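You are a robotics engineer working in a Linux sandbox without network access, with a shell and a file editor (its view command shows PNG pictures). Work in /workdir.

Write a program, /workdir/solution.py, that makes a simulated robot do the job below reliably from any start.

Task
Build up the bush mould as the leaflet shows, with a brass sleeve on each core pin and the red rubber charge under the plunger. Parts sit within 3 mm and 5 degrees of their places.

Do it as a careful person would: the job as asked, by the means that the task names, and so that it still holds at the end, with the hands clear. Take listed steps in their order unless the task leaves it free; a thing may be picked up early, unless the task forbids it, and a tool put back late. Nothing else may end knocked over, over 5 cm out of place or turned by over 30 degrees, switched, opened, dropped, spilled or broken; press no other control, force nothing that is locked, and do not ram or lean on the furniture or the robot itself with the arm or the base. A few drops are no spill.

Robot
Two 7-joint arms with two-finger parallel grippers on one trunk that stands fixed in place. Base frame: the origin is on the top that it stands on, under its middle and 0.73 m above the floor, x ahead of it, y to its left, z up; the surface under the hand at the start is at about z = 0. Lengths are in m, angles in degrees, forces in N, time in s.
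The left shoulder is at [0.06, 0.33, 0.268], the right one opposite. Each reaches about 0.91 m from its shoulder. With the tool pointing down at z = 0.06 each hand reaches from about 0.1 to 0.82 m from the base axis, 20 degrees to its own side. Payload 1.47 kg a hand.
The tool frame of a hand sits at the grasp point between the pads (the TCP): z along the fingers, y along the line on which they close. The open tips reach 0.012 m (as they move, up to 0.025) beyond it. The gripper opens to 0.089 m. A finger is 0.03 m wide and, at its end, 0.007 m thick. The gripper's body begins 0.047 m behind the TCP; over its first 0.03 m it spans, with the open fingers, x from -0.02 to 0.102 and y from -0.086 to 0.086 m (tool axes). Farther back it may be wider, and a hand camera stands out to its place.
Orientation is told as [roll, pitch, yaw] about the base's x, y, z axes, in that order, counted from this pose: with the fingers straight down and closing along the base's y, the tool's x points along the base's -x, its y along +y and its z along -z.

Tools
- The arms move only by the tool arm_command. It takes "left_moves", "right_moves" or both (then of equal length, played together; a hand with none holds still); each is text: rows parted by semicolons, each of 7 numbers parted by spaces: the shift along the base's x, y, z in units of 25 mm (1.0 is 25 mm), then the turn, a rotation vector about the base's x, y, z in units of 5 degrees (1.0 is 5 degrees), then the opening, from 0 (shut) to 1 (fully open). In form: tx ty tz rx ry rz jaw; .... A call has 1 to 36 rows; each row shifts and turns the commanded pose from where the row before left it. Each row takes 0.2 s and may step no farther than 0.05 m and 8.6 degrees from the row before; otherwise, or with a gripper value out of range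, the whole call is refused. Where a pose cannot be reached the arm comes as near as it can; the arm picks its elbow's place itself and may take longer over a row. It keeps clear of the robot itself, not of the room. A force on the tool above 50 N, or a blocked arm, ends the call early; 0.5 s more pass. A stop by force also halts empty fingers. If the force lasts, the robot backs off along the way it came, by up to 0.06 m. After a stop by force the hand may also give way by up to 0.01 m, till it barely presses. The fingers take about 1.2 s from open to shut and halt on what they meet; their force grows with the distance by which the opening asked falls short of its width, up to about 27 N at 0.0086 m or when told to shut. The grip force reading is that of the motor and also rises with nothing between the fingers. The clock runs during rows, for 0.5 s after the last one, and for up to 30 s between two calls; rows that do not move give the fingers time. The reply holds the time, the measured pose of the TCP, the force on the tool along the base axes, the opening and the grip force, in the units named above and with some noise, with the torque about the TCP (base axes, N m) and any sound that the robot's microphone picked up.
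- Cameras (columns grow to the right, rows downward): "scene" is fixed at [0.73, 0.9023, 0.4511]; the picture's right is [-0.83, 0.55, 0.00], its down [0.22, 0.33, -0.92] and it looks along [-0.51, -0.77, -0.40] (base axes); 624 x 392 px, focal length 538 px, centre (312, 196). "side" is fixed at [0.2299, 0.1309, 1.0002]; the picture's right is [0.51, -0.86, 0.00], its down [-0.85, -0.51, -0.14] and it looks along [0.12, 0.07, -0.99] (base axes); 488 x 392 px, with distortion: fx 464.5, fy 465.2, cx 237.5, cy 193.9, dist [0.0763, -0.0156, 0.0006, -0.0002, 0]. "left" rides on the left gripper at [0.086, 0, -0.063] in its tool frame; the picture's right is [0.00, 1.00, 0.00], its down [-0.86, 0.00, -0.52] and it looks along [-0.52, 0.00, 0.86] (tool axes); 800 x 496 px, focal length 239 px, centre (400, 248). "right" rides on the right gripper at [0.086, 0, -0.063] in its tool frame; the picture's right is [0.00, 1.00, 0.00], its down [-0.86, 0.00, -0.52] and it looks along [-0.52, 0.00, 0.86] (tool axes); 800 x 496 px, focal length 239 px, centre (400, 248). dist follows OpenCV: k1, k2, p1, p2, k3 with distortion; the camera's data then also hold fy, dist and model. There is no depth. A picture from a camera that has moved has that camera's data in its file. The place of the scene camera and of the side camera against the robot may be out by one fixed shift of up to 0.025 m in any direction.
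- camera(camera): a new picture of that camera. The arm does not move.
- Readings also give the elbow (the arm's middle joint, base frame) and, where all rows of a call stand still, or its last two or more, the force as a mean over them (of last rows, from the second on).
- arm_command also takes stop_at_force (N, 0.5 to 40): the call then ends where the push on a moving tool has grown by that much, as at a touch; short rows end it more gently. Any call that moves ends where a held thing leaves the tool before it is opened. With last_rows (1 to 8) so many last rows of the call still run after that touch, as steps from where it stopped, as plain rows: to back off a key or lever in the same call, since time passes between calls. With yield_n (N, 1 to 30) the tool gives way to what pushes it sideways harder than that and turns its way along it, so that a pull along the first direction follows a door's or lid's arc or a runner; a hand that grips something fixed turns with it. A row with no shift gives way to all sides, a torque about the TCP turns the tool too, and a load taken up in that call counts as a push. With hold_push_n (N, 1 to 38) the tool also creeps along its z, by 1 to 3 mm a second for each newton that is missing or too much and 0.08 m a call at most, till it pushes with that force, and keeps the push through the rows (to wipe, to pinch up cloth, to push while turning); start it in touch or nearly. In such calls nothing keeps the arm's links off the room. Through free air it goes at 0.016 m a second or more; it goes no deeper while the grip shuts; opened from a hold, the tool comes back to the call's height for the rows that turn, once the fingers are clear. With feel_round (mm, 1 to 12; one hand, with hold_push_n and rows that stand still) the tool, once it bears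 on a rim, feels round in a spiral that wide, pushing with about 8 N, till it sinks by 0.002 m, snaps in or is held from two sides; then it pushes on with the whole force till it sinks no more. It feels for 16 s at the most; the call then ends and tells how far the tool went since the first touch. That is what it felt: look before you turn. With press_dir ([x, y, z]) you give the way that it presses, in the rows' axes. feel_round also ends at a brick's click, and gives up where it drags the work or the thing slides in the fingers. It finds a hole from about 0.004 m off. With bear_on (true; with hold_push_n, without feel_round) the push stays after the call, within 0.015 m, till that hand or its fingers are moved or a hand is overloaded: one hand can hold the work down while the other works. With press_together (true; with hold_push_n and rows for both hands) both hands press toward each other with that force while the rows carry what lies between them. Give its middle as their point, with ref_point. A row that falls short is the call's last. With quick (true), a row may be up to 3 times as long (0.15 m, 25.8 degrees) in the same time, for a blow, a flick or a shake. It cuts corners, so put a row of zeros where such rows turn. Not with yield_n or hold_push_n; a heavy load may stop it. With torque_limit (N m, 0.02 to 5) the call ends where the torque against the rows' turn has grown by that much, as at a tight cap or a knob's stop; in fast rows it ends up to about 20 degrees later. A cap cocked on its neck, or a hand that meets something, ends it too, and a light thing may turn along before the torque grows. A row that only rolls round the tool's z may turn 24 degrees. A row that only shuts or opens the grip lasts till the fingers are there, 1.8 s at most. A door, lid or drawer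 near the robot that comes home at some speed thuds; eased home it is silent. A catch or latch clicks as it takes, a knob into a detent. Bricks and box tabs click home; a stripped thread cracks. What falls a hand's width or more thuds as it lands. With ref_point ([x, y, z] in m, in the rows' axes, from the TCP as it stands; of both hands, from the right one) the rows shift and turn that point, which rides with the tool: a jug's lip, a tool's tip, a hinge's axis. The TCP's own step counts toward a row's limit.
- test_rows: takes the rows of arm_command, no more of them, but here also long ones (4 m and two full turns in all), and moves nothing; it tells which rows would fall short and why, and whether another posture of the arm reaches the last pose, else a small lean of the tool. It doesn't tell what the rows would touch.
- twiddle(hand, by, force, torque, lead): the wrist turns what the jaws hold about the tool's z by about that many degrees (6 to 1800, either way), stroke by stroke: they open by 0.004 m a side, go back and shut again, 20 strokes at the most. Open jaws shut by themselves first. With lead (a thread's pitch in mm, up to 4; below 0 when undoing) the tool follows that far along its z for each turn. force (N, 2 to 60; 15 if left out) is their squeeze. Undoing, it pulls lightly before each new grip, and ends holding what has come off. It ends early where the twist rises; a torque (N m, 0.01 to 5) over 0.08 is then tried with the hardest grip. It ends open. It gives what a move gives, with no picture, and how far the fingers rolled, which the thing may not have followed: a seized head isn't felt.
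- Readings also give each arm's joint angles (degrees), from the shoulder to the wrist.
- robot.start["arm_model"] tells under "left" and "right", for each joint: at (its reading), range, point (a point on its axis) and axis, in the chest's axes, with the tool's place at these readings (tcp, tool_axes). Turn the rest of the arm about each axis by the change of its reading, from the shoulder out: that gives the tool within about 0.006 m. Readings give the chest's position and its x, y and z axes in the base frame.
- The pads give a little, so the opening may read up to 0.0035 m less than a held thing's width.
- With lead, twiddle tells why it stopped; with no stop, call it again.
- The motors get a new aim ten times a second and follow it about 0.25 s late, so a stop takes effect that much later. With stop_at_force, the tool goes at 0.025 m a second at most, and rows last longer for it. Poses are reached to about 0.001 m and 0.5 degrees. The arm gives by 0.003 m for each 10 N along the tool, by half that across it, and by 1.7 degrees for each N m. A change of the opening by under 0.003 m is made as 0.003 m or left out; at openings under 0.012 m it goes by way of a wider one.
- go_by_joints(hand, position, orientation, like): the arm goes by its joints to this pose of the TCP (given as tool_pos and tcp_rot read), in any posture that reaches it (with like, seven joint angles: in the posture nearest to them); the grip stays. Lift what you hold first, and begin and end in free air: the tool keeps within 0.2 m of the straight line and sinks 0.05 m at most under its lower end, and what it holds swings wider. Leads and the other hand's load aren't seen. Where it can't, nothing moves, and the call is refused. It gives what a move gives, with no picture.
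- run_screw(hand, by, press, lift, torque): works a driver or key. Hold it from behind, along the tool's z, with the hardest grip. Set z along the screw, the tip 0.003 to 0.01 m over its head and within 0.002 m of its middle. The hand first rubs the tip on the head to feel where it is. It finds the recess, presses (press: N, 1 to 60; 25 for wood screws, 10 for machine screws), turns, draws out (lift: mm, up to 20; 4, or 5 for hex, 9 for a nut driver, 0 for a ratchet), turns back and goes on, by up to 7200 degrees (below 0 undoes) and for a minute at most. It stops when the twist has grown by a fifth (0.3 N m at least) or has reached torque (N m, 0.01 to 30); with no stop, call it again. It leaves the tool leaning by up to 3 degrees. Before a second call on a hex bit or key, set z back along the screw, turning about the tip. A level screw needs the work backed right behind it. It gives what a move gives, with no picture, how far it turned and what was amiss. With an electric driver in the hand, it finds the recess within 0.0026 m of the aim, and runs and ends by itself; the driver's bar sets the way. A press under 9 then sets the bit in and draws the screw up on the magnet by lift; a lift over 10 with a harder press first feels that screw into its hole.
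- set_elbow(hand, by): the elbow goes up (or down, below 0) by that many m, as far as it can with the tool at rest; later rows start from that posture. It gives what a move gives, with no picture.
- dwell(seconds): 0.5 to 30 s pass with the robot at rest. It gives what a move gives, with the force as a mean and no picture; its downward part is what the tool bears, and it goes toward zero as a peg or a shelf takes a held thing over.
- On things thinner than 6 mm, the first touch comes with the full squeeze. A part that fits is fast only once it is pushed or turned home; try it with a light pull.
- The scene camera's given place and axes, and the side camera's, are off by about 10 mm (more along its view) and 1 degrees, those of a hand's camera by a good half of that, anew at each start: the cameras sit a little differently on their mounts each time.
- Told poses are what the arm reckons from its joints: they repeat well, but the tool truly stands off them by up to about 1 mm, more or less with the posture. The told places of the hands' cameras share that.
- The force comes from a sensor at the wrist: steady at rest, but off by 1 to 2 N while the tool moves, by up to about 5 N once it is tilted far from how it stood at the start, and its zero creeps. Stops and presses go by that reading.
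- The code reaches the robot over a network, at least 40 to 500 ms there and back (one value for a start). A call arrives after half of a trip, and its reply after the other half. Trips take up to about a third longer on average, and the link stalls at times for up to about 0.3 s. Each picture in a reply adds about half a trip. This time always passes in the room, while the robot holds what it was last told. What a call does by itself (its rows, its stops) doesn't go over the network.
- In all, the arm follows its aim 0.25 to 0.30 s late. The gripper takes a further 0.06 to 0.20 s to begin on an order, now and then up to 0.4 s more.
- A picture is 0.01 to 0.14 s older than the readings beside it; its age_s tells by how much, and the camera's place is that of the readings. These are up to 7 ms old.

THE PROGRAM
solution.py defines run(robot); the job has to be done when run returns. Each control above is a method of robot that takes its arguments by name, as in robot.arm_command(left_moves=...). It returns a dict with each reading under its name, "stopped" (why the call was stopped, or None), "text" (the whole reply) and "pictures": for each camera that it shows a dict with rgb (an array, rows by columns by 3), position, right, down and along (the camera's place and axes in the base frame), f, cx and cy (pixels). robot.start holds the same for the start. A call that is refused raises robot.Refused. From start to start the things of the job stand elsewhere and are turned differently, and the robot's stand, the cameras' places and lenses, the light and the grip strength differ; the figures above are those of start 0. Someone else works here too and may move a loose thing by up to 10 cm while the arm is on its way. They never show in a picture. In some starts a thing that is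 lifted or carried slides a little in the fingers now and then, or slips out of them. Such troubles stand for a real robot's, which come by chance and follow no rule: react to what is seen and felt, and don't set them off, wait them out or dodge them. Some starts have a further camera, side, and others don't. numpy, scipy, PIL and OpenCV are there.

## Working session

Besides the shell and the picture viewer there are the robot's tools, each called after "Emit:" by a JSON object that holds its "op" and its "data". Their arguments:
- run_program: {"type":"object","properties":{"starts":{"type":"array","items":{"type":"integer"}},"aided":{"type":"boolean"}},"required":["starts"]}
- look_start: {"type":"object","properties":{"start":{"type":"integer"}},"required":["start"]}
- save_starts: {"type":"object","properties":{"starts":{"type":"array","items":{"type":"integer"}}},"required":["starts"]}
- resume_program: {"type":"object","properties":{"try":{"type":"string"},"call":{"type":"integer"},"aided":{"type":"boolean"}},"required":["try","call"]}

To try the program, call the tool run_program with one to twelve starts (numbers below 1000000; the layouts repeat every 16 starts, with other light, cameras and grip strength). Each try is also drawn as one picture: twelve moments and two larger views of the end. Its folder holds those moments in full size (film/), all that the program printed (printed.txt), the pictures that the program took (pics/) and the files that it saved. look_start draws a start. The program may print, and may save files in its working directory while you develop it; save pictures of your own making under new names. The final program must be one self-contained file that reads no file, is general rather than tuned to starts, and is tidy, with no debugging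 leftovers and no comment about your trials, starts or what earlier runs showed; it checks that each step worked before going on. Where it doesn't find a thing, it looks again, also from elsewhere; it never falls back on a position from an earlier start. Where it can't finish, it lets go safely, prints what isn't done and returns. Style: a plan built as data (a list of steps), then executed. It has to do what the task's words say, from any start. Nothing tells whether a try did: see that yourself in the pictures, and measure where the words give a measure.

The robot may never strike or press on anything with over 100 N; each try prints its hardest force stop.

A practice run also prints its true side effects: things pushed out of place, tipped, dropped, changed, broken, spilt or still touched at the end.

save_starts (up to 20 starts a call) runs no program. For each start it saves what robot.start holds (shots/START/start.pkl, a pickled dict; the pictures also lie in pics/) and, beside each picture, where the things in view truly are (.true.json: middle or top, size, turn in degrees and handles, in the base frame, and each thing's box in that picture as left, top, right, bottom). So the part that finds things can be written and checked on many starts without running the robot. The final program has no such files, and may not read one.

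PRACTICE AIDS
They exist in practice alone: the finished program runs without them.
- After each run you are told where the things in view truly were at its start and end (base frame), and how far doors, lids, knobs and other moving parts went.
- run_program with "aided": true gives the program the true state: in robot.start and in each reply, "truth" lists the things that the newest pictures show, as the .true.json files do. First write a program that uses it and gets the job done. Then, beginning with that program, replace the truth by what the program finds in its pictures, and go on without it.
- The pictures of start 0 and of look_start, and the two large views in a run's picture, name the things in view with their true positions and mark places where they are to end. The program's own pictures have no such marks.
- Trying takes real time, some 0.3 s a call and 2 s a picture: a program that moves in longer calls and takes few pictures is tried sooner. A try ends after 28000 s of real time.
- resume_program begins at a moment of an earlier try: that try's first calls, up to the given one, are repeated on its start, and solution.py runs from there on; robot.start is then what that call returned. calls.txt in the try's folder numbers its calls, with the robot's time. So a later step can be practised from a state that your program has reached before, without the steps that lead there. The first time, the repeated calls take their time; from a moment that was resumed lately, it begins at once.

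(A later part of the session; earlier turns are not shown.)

```bash
cd /workdir; cat src/h_bench.py src/i_hands.py
```

```text
# ---------------------------------------------------------------------------------------------------
# Keeping track of the things
# ---------------------------------------------------------------------------------------------------

SURE, PLAIN, LIKELY = 0.66, 0.55, 0.42  # support: in any picture, in pictures from all round, if nothing fits better
FAINT, FAIR = 0.2, 0.6                  # template scores
FOUND = 0.3                             # support times template score that a thing needs at a new place
STAY = [pose()]
NUDGES = STAY + [pose(x, y) for x, y in ((0.005, 0), (-0.005, 0), (0, 0.005), (0, -0.005))]

# How a part may lie amiss in the pot: the charge aside of the middle, the plunger with one end on the rim
AMISS = {CHARGE: NUDGES[1:], PLUNGER: [pose(z=0.0035, pitch=pitch) for pitch in (-4.5, 4.5)]}
ROD_IN_PLACE, PLATE_IN_PLACE = spread(0.5, 0.5, 4, 0.5, 0.5, 0.01), spread(3, 3, 1.5, 1.5, 1.5, 3)


def period_of(thing):
    """By how much a thing has to turn on the bench to look the same again; 0 if it always does."""
    if thing.shape.radius:
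        return 0 if thing.upright else 180
    return 360 if thing.shape in (BLOCK, LEAFLET) or not thing.upright else 180


@dataclass
class Sighting:
    pose: np.ndarray
    support: float
    score: float = FAIR
    holder: Thing = None

    @property
    def merit(self):
        return self.support * self.score


class Bench:
    """What is known of the things, and how pictures bring that up to date."""

    def __init__(self):
        self.base, self.block, self.leaflet, self.pot = (Thing(shape, pose()) for shape in (BASE, BLOCK, LEAFLET, POT))
        self.things = [self.base, self.block, self.leaflet, self.pot]
        self.things += [Thing(shape, pose()) for shape in (PLATE, CHARGE, PLUNGER, SLEEVE, SLEEVE, SLEEVE)]
        self.things += [Thing(shape, pose(*at, STORE_FLOOR), self.block) for shape in STORES for at in STORES[shape]]
        self.missing = [thing for thing in self.things if not thing.holder]
        self.spots = np.zeros((0, 3))  # where parts may be put down, and how much room there is

    @property
    def scene(self):
        return [thing for thing in self.things if (thing.holder or thing) not in self.missing]

    def group(self, thing):
        """A thing's holder, or itself, with all that is set into it."""
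        root = thing.holder or thing
        return [root] + [other for other in self.things if other.holder is root]

    def lose(self, thing):
        root = thing.holder or thing
        if root not in self.missing:
            self.missing.append(root)

    def accept(self, thing, sighting):
        move_group(self.group(thing), sighting.pose)
        thing.holder = sighting.holder
        if thing in self.missing:
            self.missing.remove(thing)

    def target(self, step):
        """Where a step's part is to end."""
        play = inverse(self.base.pose) @ self.pot.pose if step.follows_pot and self.pot.holder else pose()
        aside = pose(*step.follows_pot * play[:2, 3], 0, wrap(heading(play), 180))
        return self.base.pose @ pose(step.x, 0, step.seat) @ aside

    def filled(self, shape, place):
        return any(distance(thing.pose, place) < 0.008
                   for thing in self.things if thing.holder and thing.shape is shape)

    def is_done(self, step):
        return self.filled(step.shape, self.target(step))

    def undone(self, plan):
        return [step for step in plan if not self.is_done(step)]

    def free_spots(self, shape):
        """Where there is room to put a part down, the nearest to the mould first."""
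        room = np.hypot(shape.length, shape.height) / 2 + 0.02
        spots = self.spots[self.spots[:, 2] > room] * (1, 1, 0)
        for thing in self.scene:
            if thing.shape is not LEAFLET and thing.bottom < 0.005:
                spots = spots[~thing.contains(spots, room + 0.02)]
        return spots[np.argsort(np.linalg.norm(spots - self.base.middle, axis=1))]

    def is_on_bench(self, place):
        """Whether a place lies well within what was seen of the bench."""
        seen = np.vstack([self.spots[self.spots[:, 2] > 0.04], self.base.middle])[:, :2].astype(np.float32)
        return cv2.pointPolygonTest(cv2.convexHull(seen), place[:2, 3].tolist(), False) > 0

    def in_socket(self, thing, place, holder, views):
        """How a part shows in a place of the block or the mould; it counts as set in only if it sits true."""
        before, rod, fits = thing.pose, bool(thing.shape.radius), []
        for starts in [STAY, AMISS[thing.shape]] if thing.shape in AMISS and len(views) > 1 else [STAY]:
            thing.pose = place
            share = best_fit(views, [thing], self.scene, place, ROD_IN_PLACE if rod else PLATE_IN_PLACE, starts, 5.0)
            fits.append((share, inverse(place) @ thing.pose))
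        log("in socket", thing.shape.name, *["%s %.2f" % (show(off), share) for share, off in fits])  #DEV
        thing.pose, (share, off) = before, fits[-1] if fits[-1][0] > fits[0][0] + 0.05 else fits[0]
        if (distance(off, pose()) > TOLERANCE or angle_between(off, pose()) > TURN_TOLERANCE - 1
                or tilt(off) > TURN_TOLERANCE / 2 or thing.shape is CHARGE and np.hypot(*off[:2, 3]) > CENTRED):
            return Sighting(place @ off, share)
        return Sighting(place if rod else place @ pose(*off[:2, 3], 0, heading(off)), share, FAIR, holder)

    def in_sockets(self, thing, views):
        places = [(self.block.pose @ pose(*at, STORE_FLOOR), self.block) for at in STORES.get(thing.shape, ())]
        places += [(self.target(step), self.base) for step in PLAN if step.shape is thing.shape]
        return [self.in_socket(thing, *place, views) for place in places if not self.filled(thing.shape, place[0])]

    def sightings(self, views, chart, thing, count, starts=STAY, fallen=False):
        """Where a thing's group shows, the best first; a fallen part may be on its side, or on or in another thing."""
        things = self.group(thing)
        root, before, shape = things[0], things[0].pose, things[0].shape
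        others = [other for other in self.scene if other not in things]
        solids = [other for other in others if other.shape is not LEAFLET]
        found, postures, levels = [], [pose() if root.upright else on_side(shape)], {max(round(root.bottom, 3), 0.0)}
        if fallen and shape not in (BASE, BLOCK):
            found, postures = self.in_sockets(root, views), [pose(), on_side(shape)]
            levels = {0.0} | {round(other.top, 3) for other in solids if other.shape.boxes}
        for posture, z in itertools.product(postures, levels):
            move_group(things, posture)
            pattern = joint_template(things) if root.upright else fallen_template(shape)
            for frame, score in chart.best_poses(pattern, period_of(root), 2 if z else count, z, solids):
                if score > FAINT:
                    move_group(things, frame @ posture)
                    share = fit_resting(views, things, others + things, starts, 3.0 if len(views) > 3 else 4.0, solids)
                    found.append(Sighting(root.pose, share, score))
                    if (fallen and shape.radius and not root.upright and share < 0.75
                            and any(solid.contains(root.middle, shape.height / 2) for solid in solids)):
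                        share = fit_leaning(views, root, others + things, solids)
                        found.append(Sighting(root.pose, share - 0.05, score))
        move_group(things, before)
        return sorted((sighting for sighting in found if sighting.support > 0), key=lambda sighting: -sighting.merit)

    def observe(self, thing, views):
        """Finds a thing's group at its last place or near it; tells how far it has moved, or None."""
        things = self.group(thing)
        root, before, middle = things[0], things[0].pose, things[0].middle
        for starts in (STAY, NUDGES):
            move_group(things, before)
            share = fit_resting(views, things, self.scene, starts)
            if share >= SURE:
                break
        else:
            log("   doubt", root.shape.name, share, show(root.pose))  #DEV
            chart = Chart(views, (middle[:2] - 0.13, middle[:2] + 0.13), 0.0015 if root.shape.radius else 0.002)
            found = self.sightings(views, chart, root, 4, NUDGES)
            log_sightings("   search", root, found)  #DEV
            if found and found[0].merit > FOUND and found[0].support > share + 0.08:
                move_group(things, found[0].pose)
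            elif share < LIKELY:
                move_group(things, before)
                return None
        if root.upright:
            turn = heading(root.pose) - heading(before)
            move_group(things, root.pose @ pose(yaw=(wrap(turn, period_of(root)) if period_of(root) else 0.0) - turn))
        swing = np.radians(angle_between(root.pose, before)) * root.shape.length / 2
        return np.linalg.norm(root.middle - middle) + swing


# ---------------------------------------------------------------------------------------------------
# Moving about and looking
# ---------------------------------------------------------------------------------------------------

# Tool poses about the shoulder: bearing, radius, height, spin, pitch
TOUR = [(-45, 0.27, 0.33, 0, 0), (10, 0.27, 0.33, 0, 0), (25, 0.45, 0.33, 0, -15), (-10, 0.52, 0.33, 0, -15),
        (-42, 0.55, 0.33, 0, -15), (-40, 0.48, 0.33, -90, 0), (-5, 0.45, 0.33, -90, 0), (5, 0.45, 0.33, 90, 0),
        (-30, 0.48, 0.33, 90, 0)]
SWEEP = ([(bearing, 0.3, 0.33, 0, 0) for bearing in (-60, -20, 20, 60)]
         + [(bearing, 0.3, 0.33, 90, 0) for bearing in (45, 0, -45)])

# Tool poses about a place that is looked at: spin, height, sideways shift
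ALL_ROUND = ((0, 0.16, 0), (-100, 0.13, 0), (-50, 0.075, 0), (40, 0.13, 0), (110, 0.075, 0))
FROM_THREE_SIDES = ((0, 0.16, 0.06), (-90, 0.14, -0.06), (90, 0.14, -0.06))


class Hands:
    """Both arms, one of them at work, and their ways about the bench."""

    def __init__(self, robot, bench):
        self.arms = self.left, self.right = Arm(robot, "left"), Arm(robot, "right")
        self.arm, self.bench = self.left, bench

    def room(self, arm, without=None):
        return Room(arm, self.arms, [thing for thing in self.bench.scene if thing not in (without, arm.held)])

    def route(self, goal):
        arm = self.arm
        return self.room(arm).route(goal, max(arm.opening, arm.jaw * FULL_OPENING))

    def heed(self, stopped):
        if stopped:
            slipped = self.arm.held and not self.arm.grips
            raise Setback("the part has slipped out of the fingers" if slipped else "something is in the way")

    def follow(self, path):
        self.heed(self.arm.follow(path))

    def go(self, goal, roughly=False):
        """Takes the hand at work along a free route to a pose."""
        arm = self.arm
        self.rise()
        arm.lift_elbow()
        if arm.fell_short or arm.twisted:
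            arm.unwind()
        if not arm.held and arm.opening > arm.jaw * FULL_OPENING + 0.005:
            self.follow([arm.tool])
        path = self.route(goal)
        if path is None:
            raise Setback("there is no free route")
        self.follow(path)
        arm.fell_short = distance(arm.tool, goal) > 0.004 or angle_between(arm.tool, goal) > 2.5
        if arm.fell_short and not roughly:
            raise Setback("the hand didn't get where it was sent")

    def creep(self, goal, step=0.005):
        """A straight move that ends at the first touch."""
        self.heed(self.arm.straight(goal, step, stop_at_force=5))

    def align(self, goal):
        """Brings the tool closely to a pose; it comes in the same way each time, so that the joints' play repeats."""
        arm = self.arm
        away = shifted(goal, *1.2 * MM * unit(np.cross((0, 0, 1), goal[:3, 3] - arm.shoulder))[:2], 3 * MM)
        for _ in range(3):
            if np.linalg.norm((arm.tool - goal)[:2, 3]) < 0.45 * MM and angle_between(arm.tool, goal) < 0.6:
                return
            self.follow([away, away, goal])

    def rise(self):
        """Lifts the hand till it and its load are clear of everything on the bench."""
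        arm = self.arm
        height = TRAVEL_HEIGHT - min(lowest_tip(arm.tool, 0.02), arm.load.bottom if arm.held else np.inf)
        if height > 0.003:
            way = self.room(arm).way_up(arm.tool, arm.opening, max(height, 0.012))[0]
            self.follow([shifted(arm.tool, z=0.002), shifted(arm.tool, z=0.006)] + way)

    def park(self):
        self.go(self.arm.parked)

    def engage(self, arm):
        """Makes an arm the one at work, with its camera calibrated and the other one out of the way."""
        if arm is not self.arm:
            self.park()
            self.arm = arm
        if not arm.calibrated and self.bench.base not in self.bench.missing:
            self.calibrate()

    def unfold(self):
        """Brings both arms from wherever they stand into their elbow-up postures."""
        for arm in (self.right, self.left):
            arm.jaw = 0.15
            arm.straight(shifted(arm.tool, z=max(0.38 - arm.tool[2, 3], 0)))
        self.right.by_joints(self.right.parked)
        self.left.by_joints(self.left.from_polar(*TOUR[0]))

    def tour(self, stops):
        """Pictures of the bench from some poses about the shoulder."""
        views = []
        for bearing, *rest in stops:
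            tool = self.arm.from_polar(self.arm.side * bearing, *rest)
            if self.route(tool):
                self.go(tool, roughly=True)
                views.append(self.arm.look())
        return views

    def views_of(self, place, stops):
        """Pictures of a place from above, from as near to some stops as the arm can come."""
        arm, room, views = self.arm, self.room(self.arm), []
        bearing = arm.to_polar(pose(*place) @ DOWN)[0]
        for spin, height, side in stops:
            for rise, lean in itertools.product((0, 0.06, 0.14), (0, -15, 15, -30, 30)):
                tool = pose(*place, bearing, lean) @ pose(0, 0, height + rise, spin) @ FACING_IN @ pose(-0.02, side)
                if (lowest_tip(tool, 0.02) > TRAVEL_HEIGHT + 0.04 * bool(arm.held)
                        and room.gap([tool], arm.jaw * FULL_OPENING) > 0.015 and self.route(tool)):
                    self.go(tool, roughly=True)
                    views.append(arm.look())
                    break
        return views

    def survey(self):
        """Finds all things, and roughly how the left camera sits; what isn't plain to see stays missing."""
        bench, views = self.bench, self.tour(TOUR)
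        if len(views) < 3:
            raise Setback("the bench can't be looked over")
        rough = Chart(views, WORK_AREA, 0.005)
        landmarks = [Thing(shape, frame) for shape in (BASE, POT)
                     for frame, _ in rough.best_poses(template(shape), 180, 1)]
        fit(views, [resting([landmark]) for landmark in landmarks], (), 10, self.left)
        chart = Chart(views, WORK_AREA, 0.0025)
        for thing in list(bench.missing):
            if thing is bench.leaflet:
                found = bench.sightings(views, Chart(views, LEAFLET_AREA, 0.004), thing, 3, NUDGES)
            else:
                found = bench.sightings(views, chart, thing, 5 if thing.shape.radius else 3)
            log_sightings("found", thing, found)  #DEV
            if found:
                bench.accept(thing, found[0])
                if found[0].merit < FOUND and thing is not bench.leaflet:
                    bench.lose(thing)
        bench.spots = chart.bare_spots([thing for thing in bench.scene if thing is not bench.leaflet])

    def calibrate(self):
        """Finds how the camera of the arm at work sits, from pictures of the mould from all round."""
        arm, bench = self.arm, self.bench
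        things, arm.jaw = bench.group(bench.base), 0.6
        views = self.views_of((*bench.base.pose[:2, 3], max(thing.top for thing in things)), ALL_ROUND)
        if len(views) < 3:
            raise Setback("the mould can't be looked at from all round")
        known, mount, results = bench.base.pose, arm.mount, []
        for shift in [np.zeros(3), *0.012 * np.eye(3), *-0.012 * np.eye(3)]:
            arm.mount = mount @ pose(*shift)
            move_group(things, known)
            for reach in (10, 3):
                fit(views, [resting(things)], bench.scene, reach, arm)
            share = np.median([support([view], things, bench.scene) for view in views])
            results.append((share, arm.mount, bench.base.pose))
            log("calibrate", arm.name, show(arm.mount @ pose(yaw=-90)), show(bench.base.pose), [round(support([view], things, bench.scene), 2) for view in views])  #DEV
            if share > SURE:
                break
        share, arm.mount, seen = max(results, key=lambda result: result[0])
        if share < LIKELY:
            arm.mount = mount
            move_group(things, known)
            bench.lose(bench.base)
            raise Setback("the mould isn't where it was")
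        move_group(things, pose(*seen[:2, 3], 0, heading(seen)))
        arm.calibrated = True

    def look_round(self, place, within):
        """Pictures of a place from three sides, and their chart so far around it."""
        bench, views = self.bench, self.views_of((*place[:2], 0.02), FROM_THREE_SIDES)
        for holder in (bench.base, bench.block):
            if views and holder not in bench.missing and np.linalg.norm(holder.middle - place) < 0.15:
                bench.observe(holder, views)
        return views, Chart(views, (place[:2] - within, place[:2] + within), 0.0015)

    def searches(self, thing):
        """Pictures and charts in which a missing thing may show: of its last place, then of ever more of the bench."""
        self.engage(self.arm)
        yield self.look_round(thing.middle, 0.2)
        for arm, stops in ((self.left, TOUR), (self.left, SWEEP), (self.right, SWEEP)):
            if not self.arm.held:
                self.engage(arm)
            views = self.tour(stops)
            yield views, Chart(views, REACHED_AREA, 0.0025)

    def seek(self, thing):
        """Looks for a missing thing, and looks again from close by wherever it seems to show."""
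        bench = self.bench
        for views, chart in self.searches(thing):
            found = bench.sightings(views, chart, thing, 5, NUDGES, fallen=True) if views else []
            log_sightings("seek", thing, found)  #DEV
            for sighting in [sighting for sighting in found if sighting.support > 0.35][:3]:
                views, chart = self.look_round(Thing(thing.shape, sighting.pose).middle, 0.03)
                close = bench.sightings(views, chart, thing, 2, NUDGES, fallen=True) if len(views) > 1 else []
                log_sightings("close", thing, close)  #DEV
                if any(sighting.support > PLAIN for sighting in close):
                    bench.accept(thing, max(close, key=lambda sighting: sighting.support))
                    return
        raise Setback(f"the {thing.shape.name} can't be found")
```

```bash
cd /workdir; cat src/b_shapes.py src/c_steps.py src/f_search.py
```

```text
# ---------------------------------------------------------------------------------------------------
# The things on the bench; each one's frame lies under its middle, x along its length
# ---------------------------------------------------------------------------------------------------

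@dataclass(frozen=True)
class Shape:
    name: str
    colour: str
    height: float
    boxes: tuple = ()   # length, width, bottom, top; the topmost last
    holes: tuple = ()   # x, y, radius
    pocket: tuple = ()  # length, width
    rounding: float = 0.0
    radius: float = 0.0
    bore: float = 0.0

    @property
    def width(self):
        return 2 * self.radius or self.boxes[-1][1]

    @property
    def length(self):
        return 2 * self.radius or self.boxes[-1][0]


CORE_PLACES, GUIDE_PLACES = (-0.034, 0.0, 0.034), (-0.069, 0.069)
CORE_STORE = ((-0.042, -0.023), (0.0, -0.023), (0.042, -0.023))
GUIDE_STORE = ((-0.028, 0.023), (0.028, 0.023))
STORE_FLOOR, CHAMFER, TAPER = 0.004, 0.001, 0.0012

GUIDE_HOLES = tuple((x, 0, 0.0073) for x in GUIDE_PLACES)
BASE = Shape("base", "dark", 0.028, ((0.170, 0.080, 0, 0.028),),
             GUIDE_HOLES + tuple((x, 0, 0.00525) for x in CORE_PLACES))
PLATE = Shape("cavity plate", "steel", 0.026, ((0.170, 0.054, 0, 0.026),),
              GUIDE_HOLES + tuple((x, 0, 0.013) for x in CORE_PLACES))
POT = Shape("transfer pot", "blue", 0.024, ((0.170, 0.054, 0, 0.024),), GUIDE_HOLES, (0.092, 0.030))
CHARGE = Shape("rubber charge", "red", 0.011, ((0.078, 0.022, 0, 0.011),), rounding=0.002)
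PLUNGER = Shape("plunger", "steel", 0.027, ((0.090, 0.028, 0, 0.017), (0.104, 0.042, 0.017, 0.027)))
BLOCK = Shape("pin block", "", 0.018, ((0.125, 0.080, 0, 0.018),),
              tuple((*at, 0.006) for at in CORE_STORE) + tuple((*at, 0.008) for at in GUIDE_STORE))
CORE_PIN = Shape("core pin", "steel", 0.043, radius=0.005)
GUIDE_PIN = Shape("guide pin", "dark", 0.064, radius=0.007)
SLEEVE = Shape("brass sleeve", "brass", 0.025, radius=0.008, bore=0.0054)
LEAFLET = Shape("leaflet", "", 0.265)
STORES = {CORE_PIN: CORE_STORE, GUIDE_PIN: GUIDE_STORE}


def on_leaflet(x, up):
    """The point of the leaflet's leaning face that lies so far up from its foot."""
    return np.array([x, -0.0965 + up * np.cos(np.radians(62)), up * np.sin(np.radians(62))])


LEAFLET_RULES = (0.0, 0.009, 0.096, 0.184, 0.270, 0.301)


def straight_edges(shape):
    if shape is LEAFLET:
        return ([(on_leaflet(-0.2, up), on_leaflet(0.2, up)) for up in LEAFLET_RULES]
                + [(on_leaflet(x, 0.009), on_leaflet(x, 0.27)) for x in (-0.21, -0.201, 0, 0.201, 0.21)])
    boxes = shape.boxes + ((shape.pocket + (shape.height, shape.height),) if shape.pocket else ())
    edges = []
    for length, width, bottom, top in boxes:
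        ends = np.unique(corners((-length / 2, -width / 2, bottom), (length / 2, width / 2, top)), axis=0)
        edges += [(a, b) for a, b in itertools.combinations(ends, 2) if np.count_nonzero(a != b) == 1]
    return edges


def along_edges(edges, step):
    """Points along straight edges, and the edges' directions there."""
    points = [spaced(a, b, step) for a, b in edges]
    return (np.vstack([(row[1:] + row[:-1]) / 2 for row in points]),
            np.vstack([unit(np.diff(row, axis=0)) for row in points]))


def along_loop(loop, step):
    """Evenly spaced points along a closed line, and its directions there."""
    loop = np.vstack([loop, loop[:1]])
    run = np.r_[0, np.cumsum(np.linalg.norm(np.diff(loop, axis=0), axis=1))]
    at = np.linspace(0, run[-1], max(10, int(run[-1] / step)), endpoint=False) + 1e-6
    segment = np.searchsorted(run, at) - 1
    directions = unit(loop[segment + 1] - loop[segment])
    return loop[segment] + directions * (at - run[segment])[:, None], directions


def hole_mouth(x, y, z, radius, eye):
    """The rim of a chamfered bore as it shows from an eye, drawn on the face around it."""
    throat = circle(x, y, z - CHAMFER, radius, 32)
    seen = throat + (eye - throat) * CHAMFER / max(eye[2] - z + CHAMFER, 0.005) - (x, y, z)
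    out = np.linalg.norm(seen, axis=1, keepdims=True)
    return seen * np.minimum(1, (radius + CHAMFER) / out) + (x, y, z)


def silhouette(shape, eye):
    """The outer line of a rod or a rounded box as it shows from an eye."""
    if shape.radius:
        taper, length = (0.0, 0.0) if shape.bore else (TAPER, 0.0025)
        hull = np.vstack([circle(0, 0, z, shape.radius - inset, 40) for z, inset in
                          ((0, taper), (length, 0), (shape.height - length, 0), (shape.height, taper))])
    else:
        half = np.array([shape.length, shape.width, shape.height]) / 2 - shape.rounding
        ball = np.vstack([circle(0, 0, np.sin(up), np.cos(up), 12) for up in np.radians(range(-90, 91, 18))])
        hull = (corners(-half, half)[:, None] + shape.rounding * ball).reshape(-1, 3) + (0, 0, shape.height / 2)
    ahead = unit(np.array([0, 0, shape.height / 2]) - eye)
    across = np.linalg.svd(ahead[None])[2][1:]
    flat = (hull - eye) @ across.T / ((hull - eye) @ ahead)[:, None]
    return hull[cv2.convexHull(flat.astype(np.float32), returnPoints=False)[:, 0]]


def outline(shape, eye, step):
    """The edges that can show from an eye: points, directions and whether the left side is the darker one."""
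    if shape.radius or shape.rounding:
        parts = [(*along_loop(silhouette(shape, eye), step / 2), False)]
        for z, facing in ((shape.height, 1), (0.0, -1)):
            if shape.radius and facing * (eye[2] - z) > 0.3 * np.hypot(*eye[:2]):
                end = circle(0, 0, z, shape.bore or shape.radius - TAPER, 32)[::facing]
                parts.append((*along_loop(end, step / 2), bool(shape.bore)))
    else:
        parts = [(*along_edges(straight_edges(shape), step * (3 if shape is LEAFLET else 1)), False)]
        if eye[2] > shape.height:
            parts += [(*along_loop(hole_mouth(x, y, shape.height, radius, eye), step), True)
                      for x, y, radius in shape.holes]
    return (np.vstack([part[0] for part in parts]), np.vstack([part[1] for part in parts]),
            np.concatenate([np.full(len(part[0]), part[2]) for part in parts]))


def crosses_box(eye, points, low, high):
    """Which of the sight lines from an eye to points pass through a box."""
    rays = points - eye + 1e-12
    near, far = (np.asarray(low) - eye) / rays, (np.asarray(high) - eye) / rays
    return np.maximum(np.minimum(near, far).max(1), 0) < np.minimum(np.maximum(near, far).min(1), 1)


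def crosses_rod(eye, points, radius, bottom, top):
    rays = points - eye + 1e-12
    limits = np.sort(np.c_[(bottom - eye[2]) / rays[:, 2], (top - eye[2]) / rays[:, 2]], axis=1).clip(0, 1)
    nearest = np.clip(-(rays[:, :2] @ eye[:2]) / (rays[:, :2] ** 2).sum(1), *limits.T)
    return (limits[:, 0] < limits[:, 1]) & (np.linalg.norm(eye[:2] + nearest[:, None] * rays[:, :2], axis=1) < radius)


@dataclass(eq=False)
class Thing:
    shape: Shape
    pose: np.ndarray
    holder: object = None  # the block or the base that it is set into

    @property
    def middle(self):
        return apply(self.pose, (0, 0, self.shape.height / 2))

    @property
    def bottom(self):
        return self.skin()[:, 2].min()

    @property
    def top(self):
        return self.skin()[:, 2].max()

    @property
    def upright(self):
        return tilt(self.pose) < 20

    def contains(self, points, grown=0.0):
        shape, local = self.shape, apply(inverse(self.pose), points)
        aside = (np.linalg.norm(local[..., :2], axis=-1) - shape.radius if shape.radius else
                 (np.abs(local[..., :2]) - (shape.length / 2, shape.width / 2)).max(-1))
        return np.maximum(aside, np.abs(local[..., 2] - shape.height / 2) - shape.height / 2) < grown

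    def overlaps(self, other):
        return self.shape is not LEAFLET and (other.contains(self.skin(), -0.003).any() or other.contains(self.middle))

    def hides(self, eye, points, grown=0.0):
        """Which points are hidden from an eye by this thing, taken so much larger."""
        shape, back = self.shape, inverse(self.pose)
        eye, points = apply(back, eye), apply(back, points)
        if shape.radius:
            return crosses_rod(eye, points, shape.radius + grown + 0.3 * MM, 0, shape.height)
        hidden, inset = np.zeros(len(points), bool), 0.2 * MM + shape.rounding / 3 - grown
        for length, width, bottom, top in shape.boxes:
            half = np.array([length, width]) / 2 - inset
            hidden |= crosses_box(eye, points, (*-half, bottom + inset), (*half, top - inset))
        if shape.pocket:
            half = np.array(shape.pocket) / 2
            inside = (np.abs(points[:, :2]) < half).all(1) & (points[:, 2] > 0.004)
            hidden &= ~(inside & crosses_box(eye, points, (*-half, shape.height - 0.1 * MM), (*half, shape.height)))
        return hidden

    def skin(self):
        """Points all over its surface."""
        shape = self.shape
        if shape is LEAFLET:
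            far = 1 if self.pose[:3, 0] @ self.pose[:3, 3] > 0 else -1
            ups = np.linspace(0, 0.301, 26)
            face = [spaced(on_leaflet(-0.215 * far, up), on_leaflet(0.6 * far, up), 0.012) for up in ups]
            cheek = [spaced(row[0], (row[0, 0], 0.1, row[0, 2]), 0.012) for row in face]
            return apply(self.pose, np.vstack(face + cheek))
        if shape.radius:
            return apply(self.pose, np.vstack([circle(0, 0, z, shape.radius, 10)
                                               for z in np.linspace(0, shape.height, 10)]))
        points = [along_edges(straight_edges(shape), 0.005)[0]]
        points += [spaced((-shape.length / 2, y, shape.height), (shape.length / 2, y, shape.height), 0.007)
                   for y in np.arange(-shape.width / 2, shape.width / 2, 0.007)]
        return apply(self.pose, np.vstack(points))


def settled(shape, turn):
    """A thing's pose when it is turned so and rests on the level, with its middle over the origin."""
    thing = Thing(shape, turn)
    return shifted(turn, *-thing.middle[:2], -thing.bottom)


def on_side(shape):
    """The pose of a thing that has fallen over and lies along x."""
    if shape.radius:
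        return settled(shape, pose(pitch=90))
    foot, head = shape.boxes[0], shape.boxes[-1]
    return settled(shape, pose(roll=np.degrees(np.arctan2(head[2] or 1, (head[1] - foot[1]) / 2))))


# ---------------------------------------------------------------------------------------------------
# The plan: the leaflet's steps in their order
# ---------------------------------------------------------------------------------------------------

@dataclass(frozen=True)
class Step:
    title: str
    shape: Shape
    x: float      # its place along the base
    seat: float   # the height of its underside once it is home
    mouth: float  # the height of its underside when it first meets the mould
    floor: float  # the height of the face that the fingers have to stay above
    tips: tuple   # how far down the part the fingers may reach, the best first
    follows_pot: float = 0.0  # the share of the pot's play that its place goes along with
    probes: tuple = ()        # the shifts at which a part that has no lead-in is tried, till it goes in

    @property
    def drops_in(self):
        """Whether the part falls the last bit, because the fingers can't go down with it."""
        return self.seat + self.tips[0] < self.floor

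    @property
    def hides_mould(self):
        """Whether the part is so large that the camera can't see the mould past it."""
        return self.shape.length > 0.1


AROUND = tuple(sorted(((0.0013 * x, 0.0012 * y) for x in range(-2, 3) for y in range(-1, 2)),
                      key=lambda shift: np.hypot(shift[0], 1.5 * shift[1])))
PLAN = ([Step(f"core pin {n}", CORE_PIN, x, 0.010, 0.028, 0.028, (0.027,)) for n, x in enumerate(CORE_PLACES, 1)]
        + [Step(f"sleeve {n}", SLEEVE, x, 0.028, 0.053, 0.028, (0.009, 0.013)) for n, x in enumerate(CORE_PLACES, 1)]
        + [Step(f"guide pin {n}", GUIDE_PIN, x, 0.010, 0.028, 0.028, (0.044,)) for n, x in enumerate(GUIDE_PLACES, 1)]
        + [Step("cavity plate", PLATE, 0, 0.028, 0.074, 0.028, (0.009, 0.014)),
           Step("transfer pot", POT, 0, 0.054, 0.074, 0.054, (0.008, 0.013)),
           Step("rubber charge", CHARGE, 0, 0.060, 0.078, 0.078, (0.005,), follows_pot=0.5),
           Step("plunger", PLUNGER, 0, 0.071, 0.078, 0.078, (0.014,), follows_pot=0.8, probes=AROUND)])
TOLERANCE, TURN_TOLERANCE = 0.003, 5.0
CENTRED = 0.0018  # the charge lies loose, so it is held to this, which leaves room for the pot's play


# ---------------------------------------------------------------------------------------------------
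# Searching: where on the bench do the pictures look like a thing?
# ---------------------------------------------------------------------------------------------------

WORK_AREA = ((0.0, -0.30), (1.0, 0.80))
REACHED_AREA = ((-0.1, -0.8), (1.0, 0.9))
LEAFLET_AREA = ((0.2, -0.6), (1.1, 0.6))


def ramp(values, low, high):
    return np.clip((values - low) / (high - low), 0, 1)


def colour_layers(tones):
    """How much each pixel is of each colour, from log colours relative to the bench's."""
    light, red, blue = tones.mean(-1), tones[..., 0] - tones[..., 1], tones[..., 2] - tones[..., 1]
    grey = ramp(np.abs(red), 0.25, 0.13) * ramp(np.abs(blue - 0.04), 0.25, 0.14)
    return {"black": ramp(light, -0.6, -1.2), "dark": ramp(light, -0.2, -0.55) * grey,
            "steel": ramp(light, -0.6, -0.3) * grey, "blue": ramp(blue - red, 0.3, 0.5),
            "red": ramp(red, 0.32, 0.5), "brass": ramp(blue, -0.18, -0.4) * ramp(red, 0.5, 0.35)}


def bench_colour(view):
    """The colour of the bare bench in a picture: the brighter half of what it shows of the work area."""
    grid = np.mgrid[0.05:0.9:0.01, -0.1:0.5:0.01, 0:1].reshape(3, -1).T
    pixels, seen = view.project(grid)
    seen &= ~view.covered(grid)
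    colours = view.sample(pixels[seen][None])[0] if seen.sum() > 20 else view.image.reshape(-1, 3)
    return np.median(colours[colours.sum(1) >= np.median(colours.sum(1))], axis=0)


def hand_mask(view):
    """0 where the hand or its load covers a picture, else 1."""
    columns, rows = np.meshgrid(*(np.arange(2, size, 4) for size in view.size))
    rays = np.c_[(np.c_[columns.ravel(), rows.ravel()] - view.centre) / view.focal, np.ones(rows.size)]
    free = ~view.covered(apply(view.camera, rays), 4 * MM).reshape(rows.shape)
    return cv2.resize(free.astype(np.float32), tuple(view.size))


def marks(layer, weight, points, directions=None):
    """Template marks (layer, point, direction, weight) that share a weight."""
    directions = [None] * len(points) if directions is None else directions
    return [(layer, point, direction, weight / len(points)) for point, direction in zip(points, directions)]


def level_loop(length, width, z):
    return corners((-length / 2, -width / 2, z), (length / 2, width / 2, z))[[0, 4, 6, 2]]


def template(shape):
    """The marks by which a thing that stands on the bench is known."""
    top = shape.height
    if shape is LEAFLET:
        rules = [(on_leaflet(-0.2, up), on_leaflet(0.2, up)) for up in LEAFLET_RULES[1:5]]
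        picture = np.array([on_leaflet(x, 0.047) for x in (0.035, 0.05, 0.15, 0.165)])
        return marks("edge", 2.0, *along_edges(rules, 0.02)) + marks("blue", 0.5, picture)
    if shape is SLEEVE:
        out = marks("black", 0.3, np.array([(0, 0, top)]))
        for z in top * np.array([0.35, 0.6, 0.85]):
            out += marks(shape.colour, 0.3, circle(0, 0, z, shape.radius / 2, 4))
            out += marks(shape.colour, -0.3, circle(0, 0, z, shape.radius + 0.007, 8))
        return out
    if shape.radius:
        return (marks(shape.name, 1.0, np.outer([0.15, 0.4, 0.65, 0.9], (0, 0, top)))
                + marks("edge", 0.5, *along_loop(circle(0, 0, top, shape.radius - TAPER / 2, 24), 0.003)))
    out = marks("edge", 1.0, *along_loop(level_loop(shape.length, shape.width, top), 0.008))
    face = along_loop(level_loop(shape.length - 0.014, shape.width - 0.014, top), 0.016)[0]
    if shape.colour:
        out += marks(shape.colour, 0.7, face) + marks("busy", -0.3, face)
    if shape.colour not in ("", "steel"):
        out += marks(shape.colour, -0.5, along_loop(level_loop(shape.length + 0.02, shape.width + 0.02, top), 0.02)[0])
    if shape.colour and shape.holes:
        out += marks("black", 0.5, np.array([(x, y, top) for x, y, _ in shape.holes]))
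    return out


def fallen_template(shape):
    """The marks of a thing that lies on its side, along x."""
    if not shape.radius:
        thing, above = Thing(shape, on_side(shape)), np.array([0, 0, 1.0])
        points, directions = along_edges([apply(thing.pose, edge) for edge in straight_edges(shape)], 0.006)
        seen = ~thing.hides(above, points) & (np.abs(directions[:, 2]) < 0.5) & (points[:, 2] > 0.008)
        return marks("edge", 1.0, points[seen], directions[seen])
    length, size = shape.height, shape.radius
    ends = level_loop(length, 2 * size, size)
    axis = along_edges([((-length / 2, 0, size), (length / 2, 0, size))], 0.004)
    around = along_loop(level_loop(length + 0.012, 2 * size + 0.012, size), 0.006)[0]
    colour = {SLEEVE: "brass", GUIDE_PIN: "black", CORE_PIN: "busy"}[shape]
    return (marks("edge", 0.7, *along_edges([ends[:2], ends[2:]], 0.004))
            + marks("edge", 0.5, *along_edges([ends[1:3], ends[::3]], 0.003))
            + marks(colour, 0.6, axis[0]) + marks(colour, -0.4, around))


def joint_template(things):
    """The marks of a thing with what is set into it, as far as they show from above, in the frame of the first."""
    out = []
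    for thing in things:
        if len(things) > 1 and thing.shape in (CORE_PIN, SLEEVE):
            continue
        local = inverse(things[0].pose) @ thing.pose
        for layer, point, direction, weight in template(thing.shape):
            place = apply(thing.pose, point)
            if not any(other.hides(place + (0, 0, 1), place[None])[0] for other in things if other is not thing):
                turned = None if direction is None else local[:3, :3] @ direction
                out.append((layer, apply(local, point), turned, weight))
    return out


def flanks(layers, rays, radius):
    """How much each cell lies between two edges that run away from the camera, as an upright rod's do."""
    x, y = unit(rays).astype(np.float32).transpose(2, 0, 1)
    along_ray = layers["cos"] * (x * x - y * y) + layers["sin"] * 2 * x * y
    rows, columns = np.indices(x.shape, np.float32)
    return np.minimum(*(cv2.remap(along_ray, columns + side * x, rows - side * y, cv2.INTER_LINEAR)
                        for side in (radius, -radius)))


class Chart:
    """Pictures laid onto level planes over a part of the bench, and averaged there."""

    MARGIN = 0.1

    def __init__(self, views, area, cell):
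        self.views = [(view, bench_colour(view), hand_mask(view)) for view in views]
        self.cell, self.origin = cell, np.array(area[0]) - self.MARGIN
        self.xs, self.ys = (np.arange(low - self.MARGIN, high + self.MARGIN, cell) for low, high in zip(*area))
        self.levels = {}

    def grid(self, z):
        return np.stack(np.meshgrid(self.xs, self.ys, [z], indexing="ij"), -1)[:, :, 0]

    def level(self, z):
        """The layers of the plane at a height: colours, edges by their doubled angle, busyness and pins."""
        z = round(z / self.cell) * self.cell
        if z not in self.levels:
            grid, sums, total = self.grid(z), {}, 0.02 * len(self.views)
            for view, bench, mask in self.views:
                pixels, seen = view.project(grid)
                weight = seen * cv2.remap(mask, *pixels.astype(np.float32).transpose(2, 0, 1), cv2.INTER_LINEAR)
                weight = (weight * unit(grid - view.camera[:3, 3])[..., 2] ** 2).astype(np.float32)
                tones = np.log((view.sample(pixels) + 15) / (bench + 15))
                across, along = (cv2.Sobel(tones, -1, *order) / 8 for order in ((0, 1), (1, 0)))
                scale = 1 / ((across ** 2 + along ** 2).sum(2) + 0.06 ** 2)
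                layers = colour_layers(tones) | {
                    "cos": (along ** 2 - across ** 2).sum(2) * scale, "sin": -2 * (across * along).sum(2) * scale,
                    "busy": 1 - 0.06 ** 2 * scale}
                for pin in (CORE_PIN, GUIDE_PIN):
                    layers[pin.name] = flanks(layers, (grid - view.camera[:3, 3])[..., :2], pin.radius / self.cell)
                for name, layer in layers.items():
                    sums[name] = sums.get(name, 0) + weight * layer
                total = total + weight
            self.levels[z] = {name: cv2.GaussianBlur(layer / total, (0, 0), 0.7) for name, layer in sums.items()}
        return self.levels[z]

    def bare_spots(self, things):
        """Places of the bench around some things, each with the radius that is bare but for those things."""
        layers, every = self.level(0.0), int(0.02 / self.cell)
        taken = np.any([thing.contains(self.grid(0.0), 0.02) for thing in things], 0)
        bare = taken | (layers["steel"] > 0.5) & (layers["busy"] < 0.3)
        radius = cv2.distanceTransform(bare.astype(np.uint8), cv2.DIST_L2, 3) * self.cell
        regions = cv2.connectedComponents((radius > 0.02).astype(np.uint8))[1]
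        radius[regions != np.bincount(regions[taken & (regions > 0)], minlength=1).argmax()] = 0
        return np.dstack([self.grid(0.0)[..., :2], radius])[::every, ::every].reshape(-1, 3)

    def best_poses(self, pattern, period, count, z=0.0, solids=()):
        """The free poses at a height at which a template fits best, each with its share of the full score."""
        size = max(np.hypot(*mark[1][:2]) for mark in pattern)
        pad = int(size / self.cell) + 2
        padded = {}
        shape = len(self.xs), len(self.ys)
        best, best_yaw = np.full(shape, -1.0), np.zeros(shape)
        for yaw in np.linspace(0, period, int(np.radians(period) * size / (1.8 * self.cell)) + 1, endpoint=False):
            turn, score = pose(yaw=yaw), np.zeros(shape, np.float32)
            for layer, point, direction, weight in pattern:
                terms = [(layer, weight)]
                if layer == "edge":
                    doubled = 2 * (np.arctan2(direction[1], direction[0]) + np.radians(yaw))
                    terms = [("cos", weight * np.cos(doubled)), ("sin", weight * np.sin(doubled))]
                x, y = np.rint(apply(turn, point)[:2] / self.cell).astype(int) + pad
                for name, factor in terms:
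                    key = name, round(point[2] / self.cell)
                    if key not in padded:
                        padded[key] = np.pad(self.level(z + point[2])[name], pad)
                    score += np.float32(factor) * padded[key][x:x + shape[0], y:y + shape[1]]
            best_yaw[score > best] = yaw
            best = np.maximum(best, score)
        if solids:
            best[np.any([thing.contains(self.grid(z + 0.004), 0.003) for thing in solids], 0)] = -1
        if z:
            best[~np.any([thing.contains(self.grid(z - 0.001)) for thing in solids], 0)] = -1
        edge, apart = int(self.MARGIN / self.cell), int(min(0.012 + size / 8, size) / self.cell)
        inner = best[edge:-edge, edge:-edge]
        poses, full = [], sum(max(mark[3], 0) for mark in pattern)
        for _ in range(count):
            x, y = np.array(np.unravel_index(inner.argmax(), inner.shape)) + edge
            if best[x, y] > 0:
                poses.append((pose(self.xs[x], self.ys[y], z, best_yaw[x, y]), best[x, y] / full))
            best[max(x - apart, 0):x + apart + 1, max(y - apart, 0):y + apart + 1] = -1
        return poses
```

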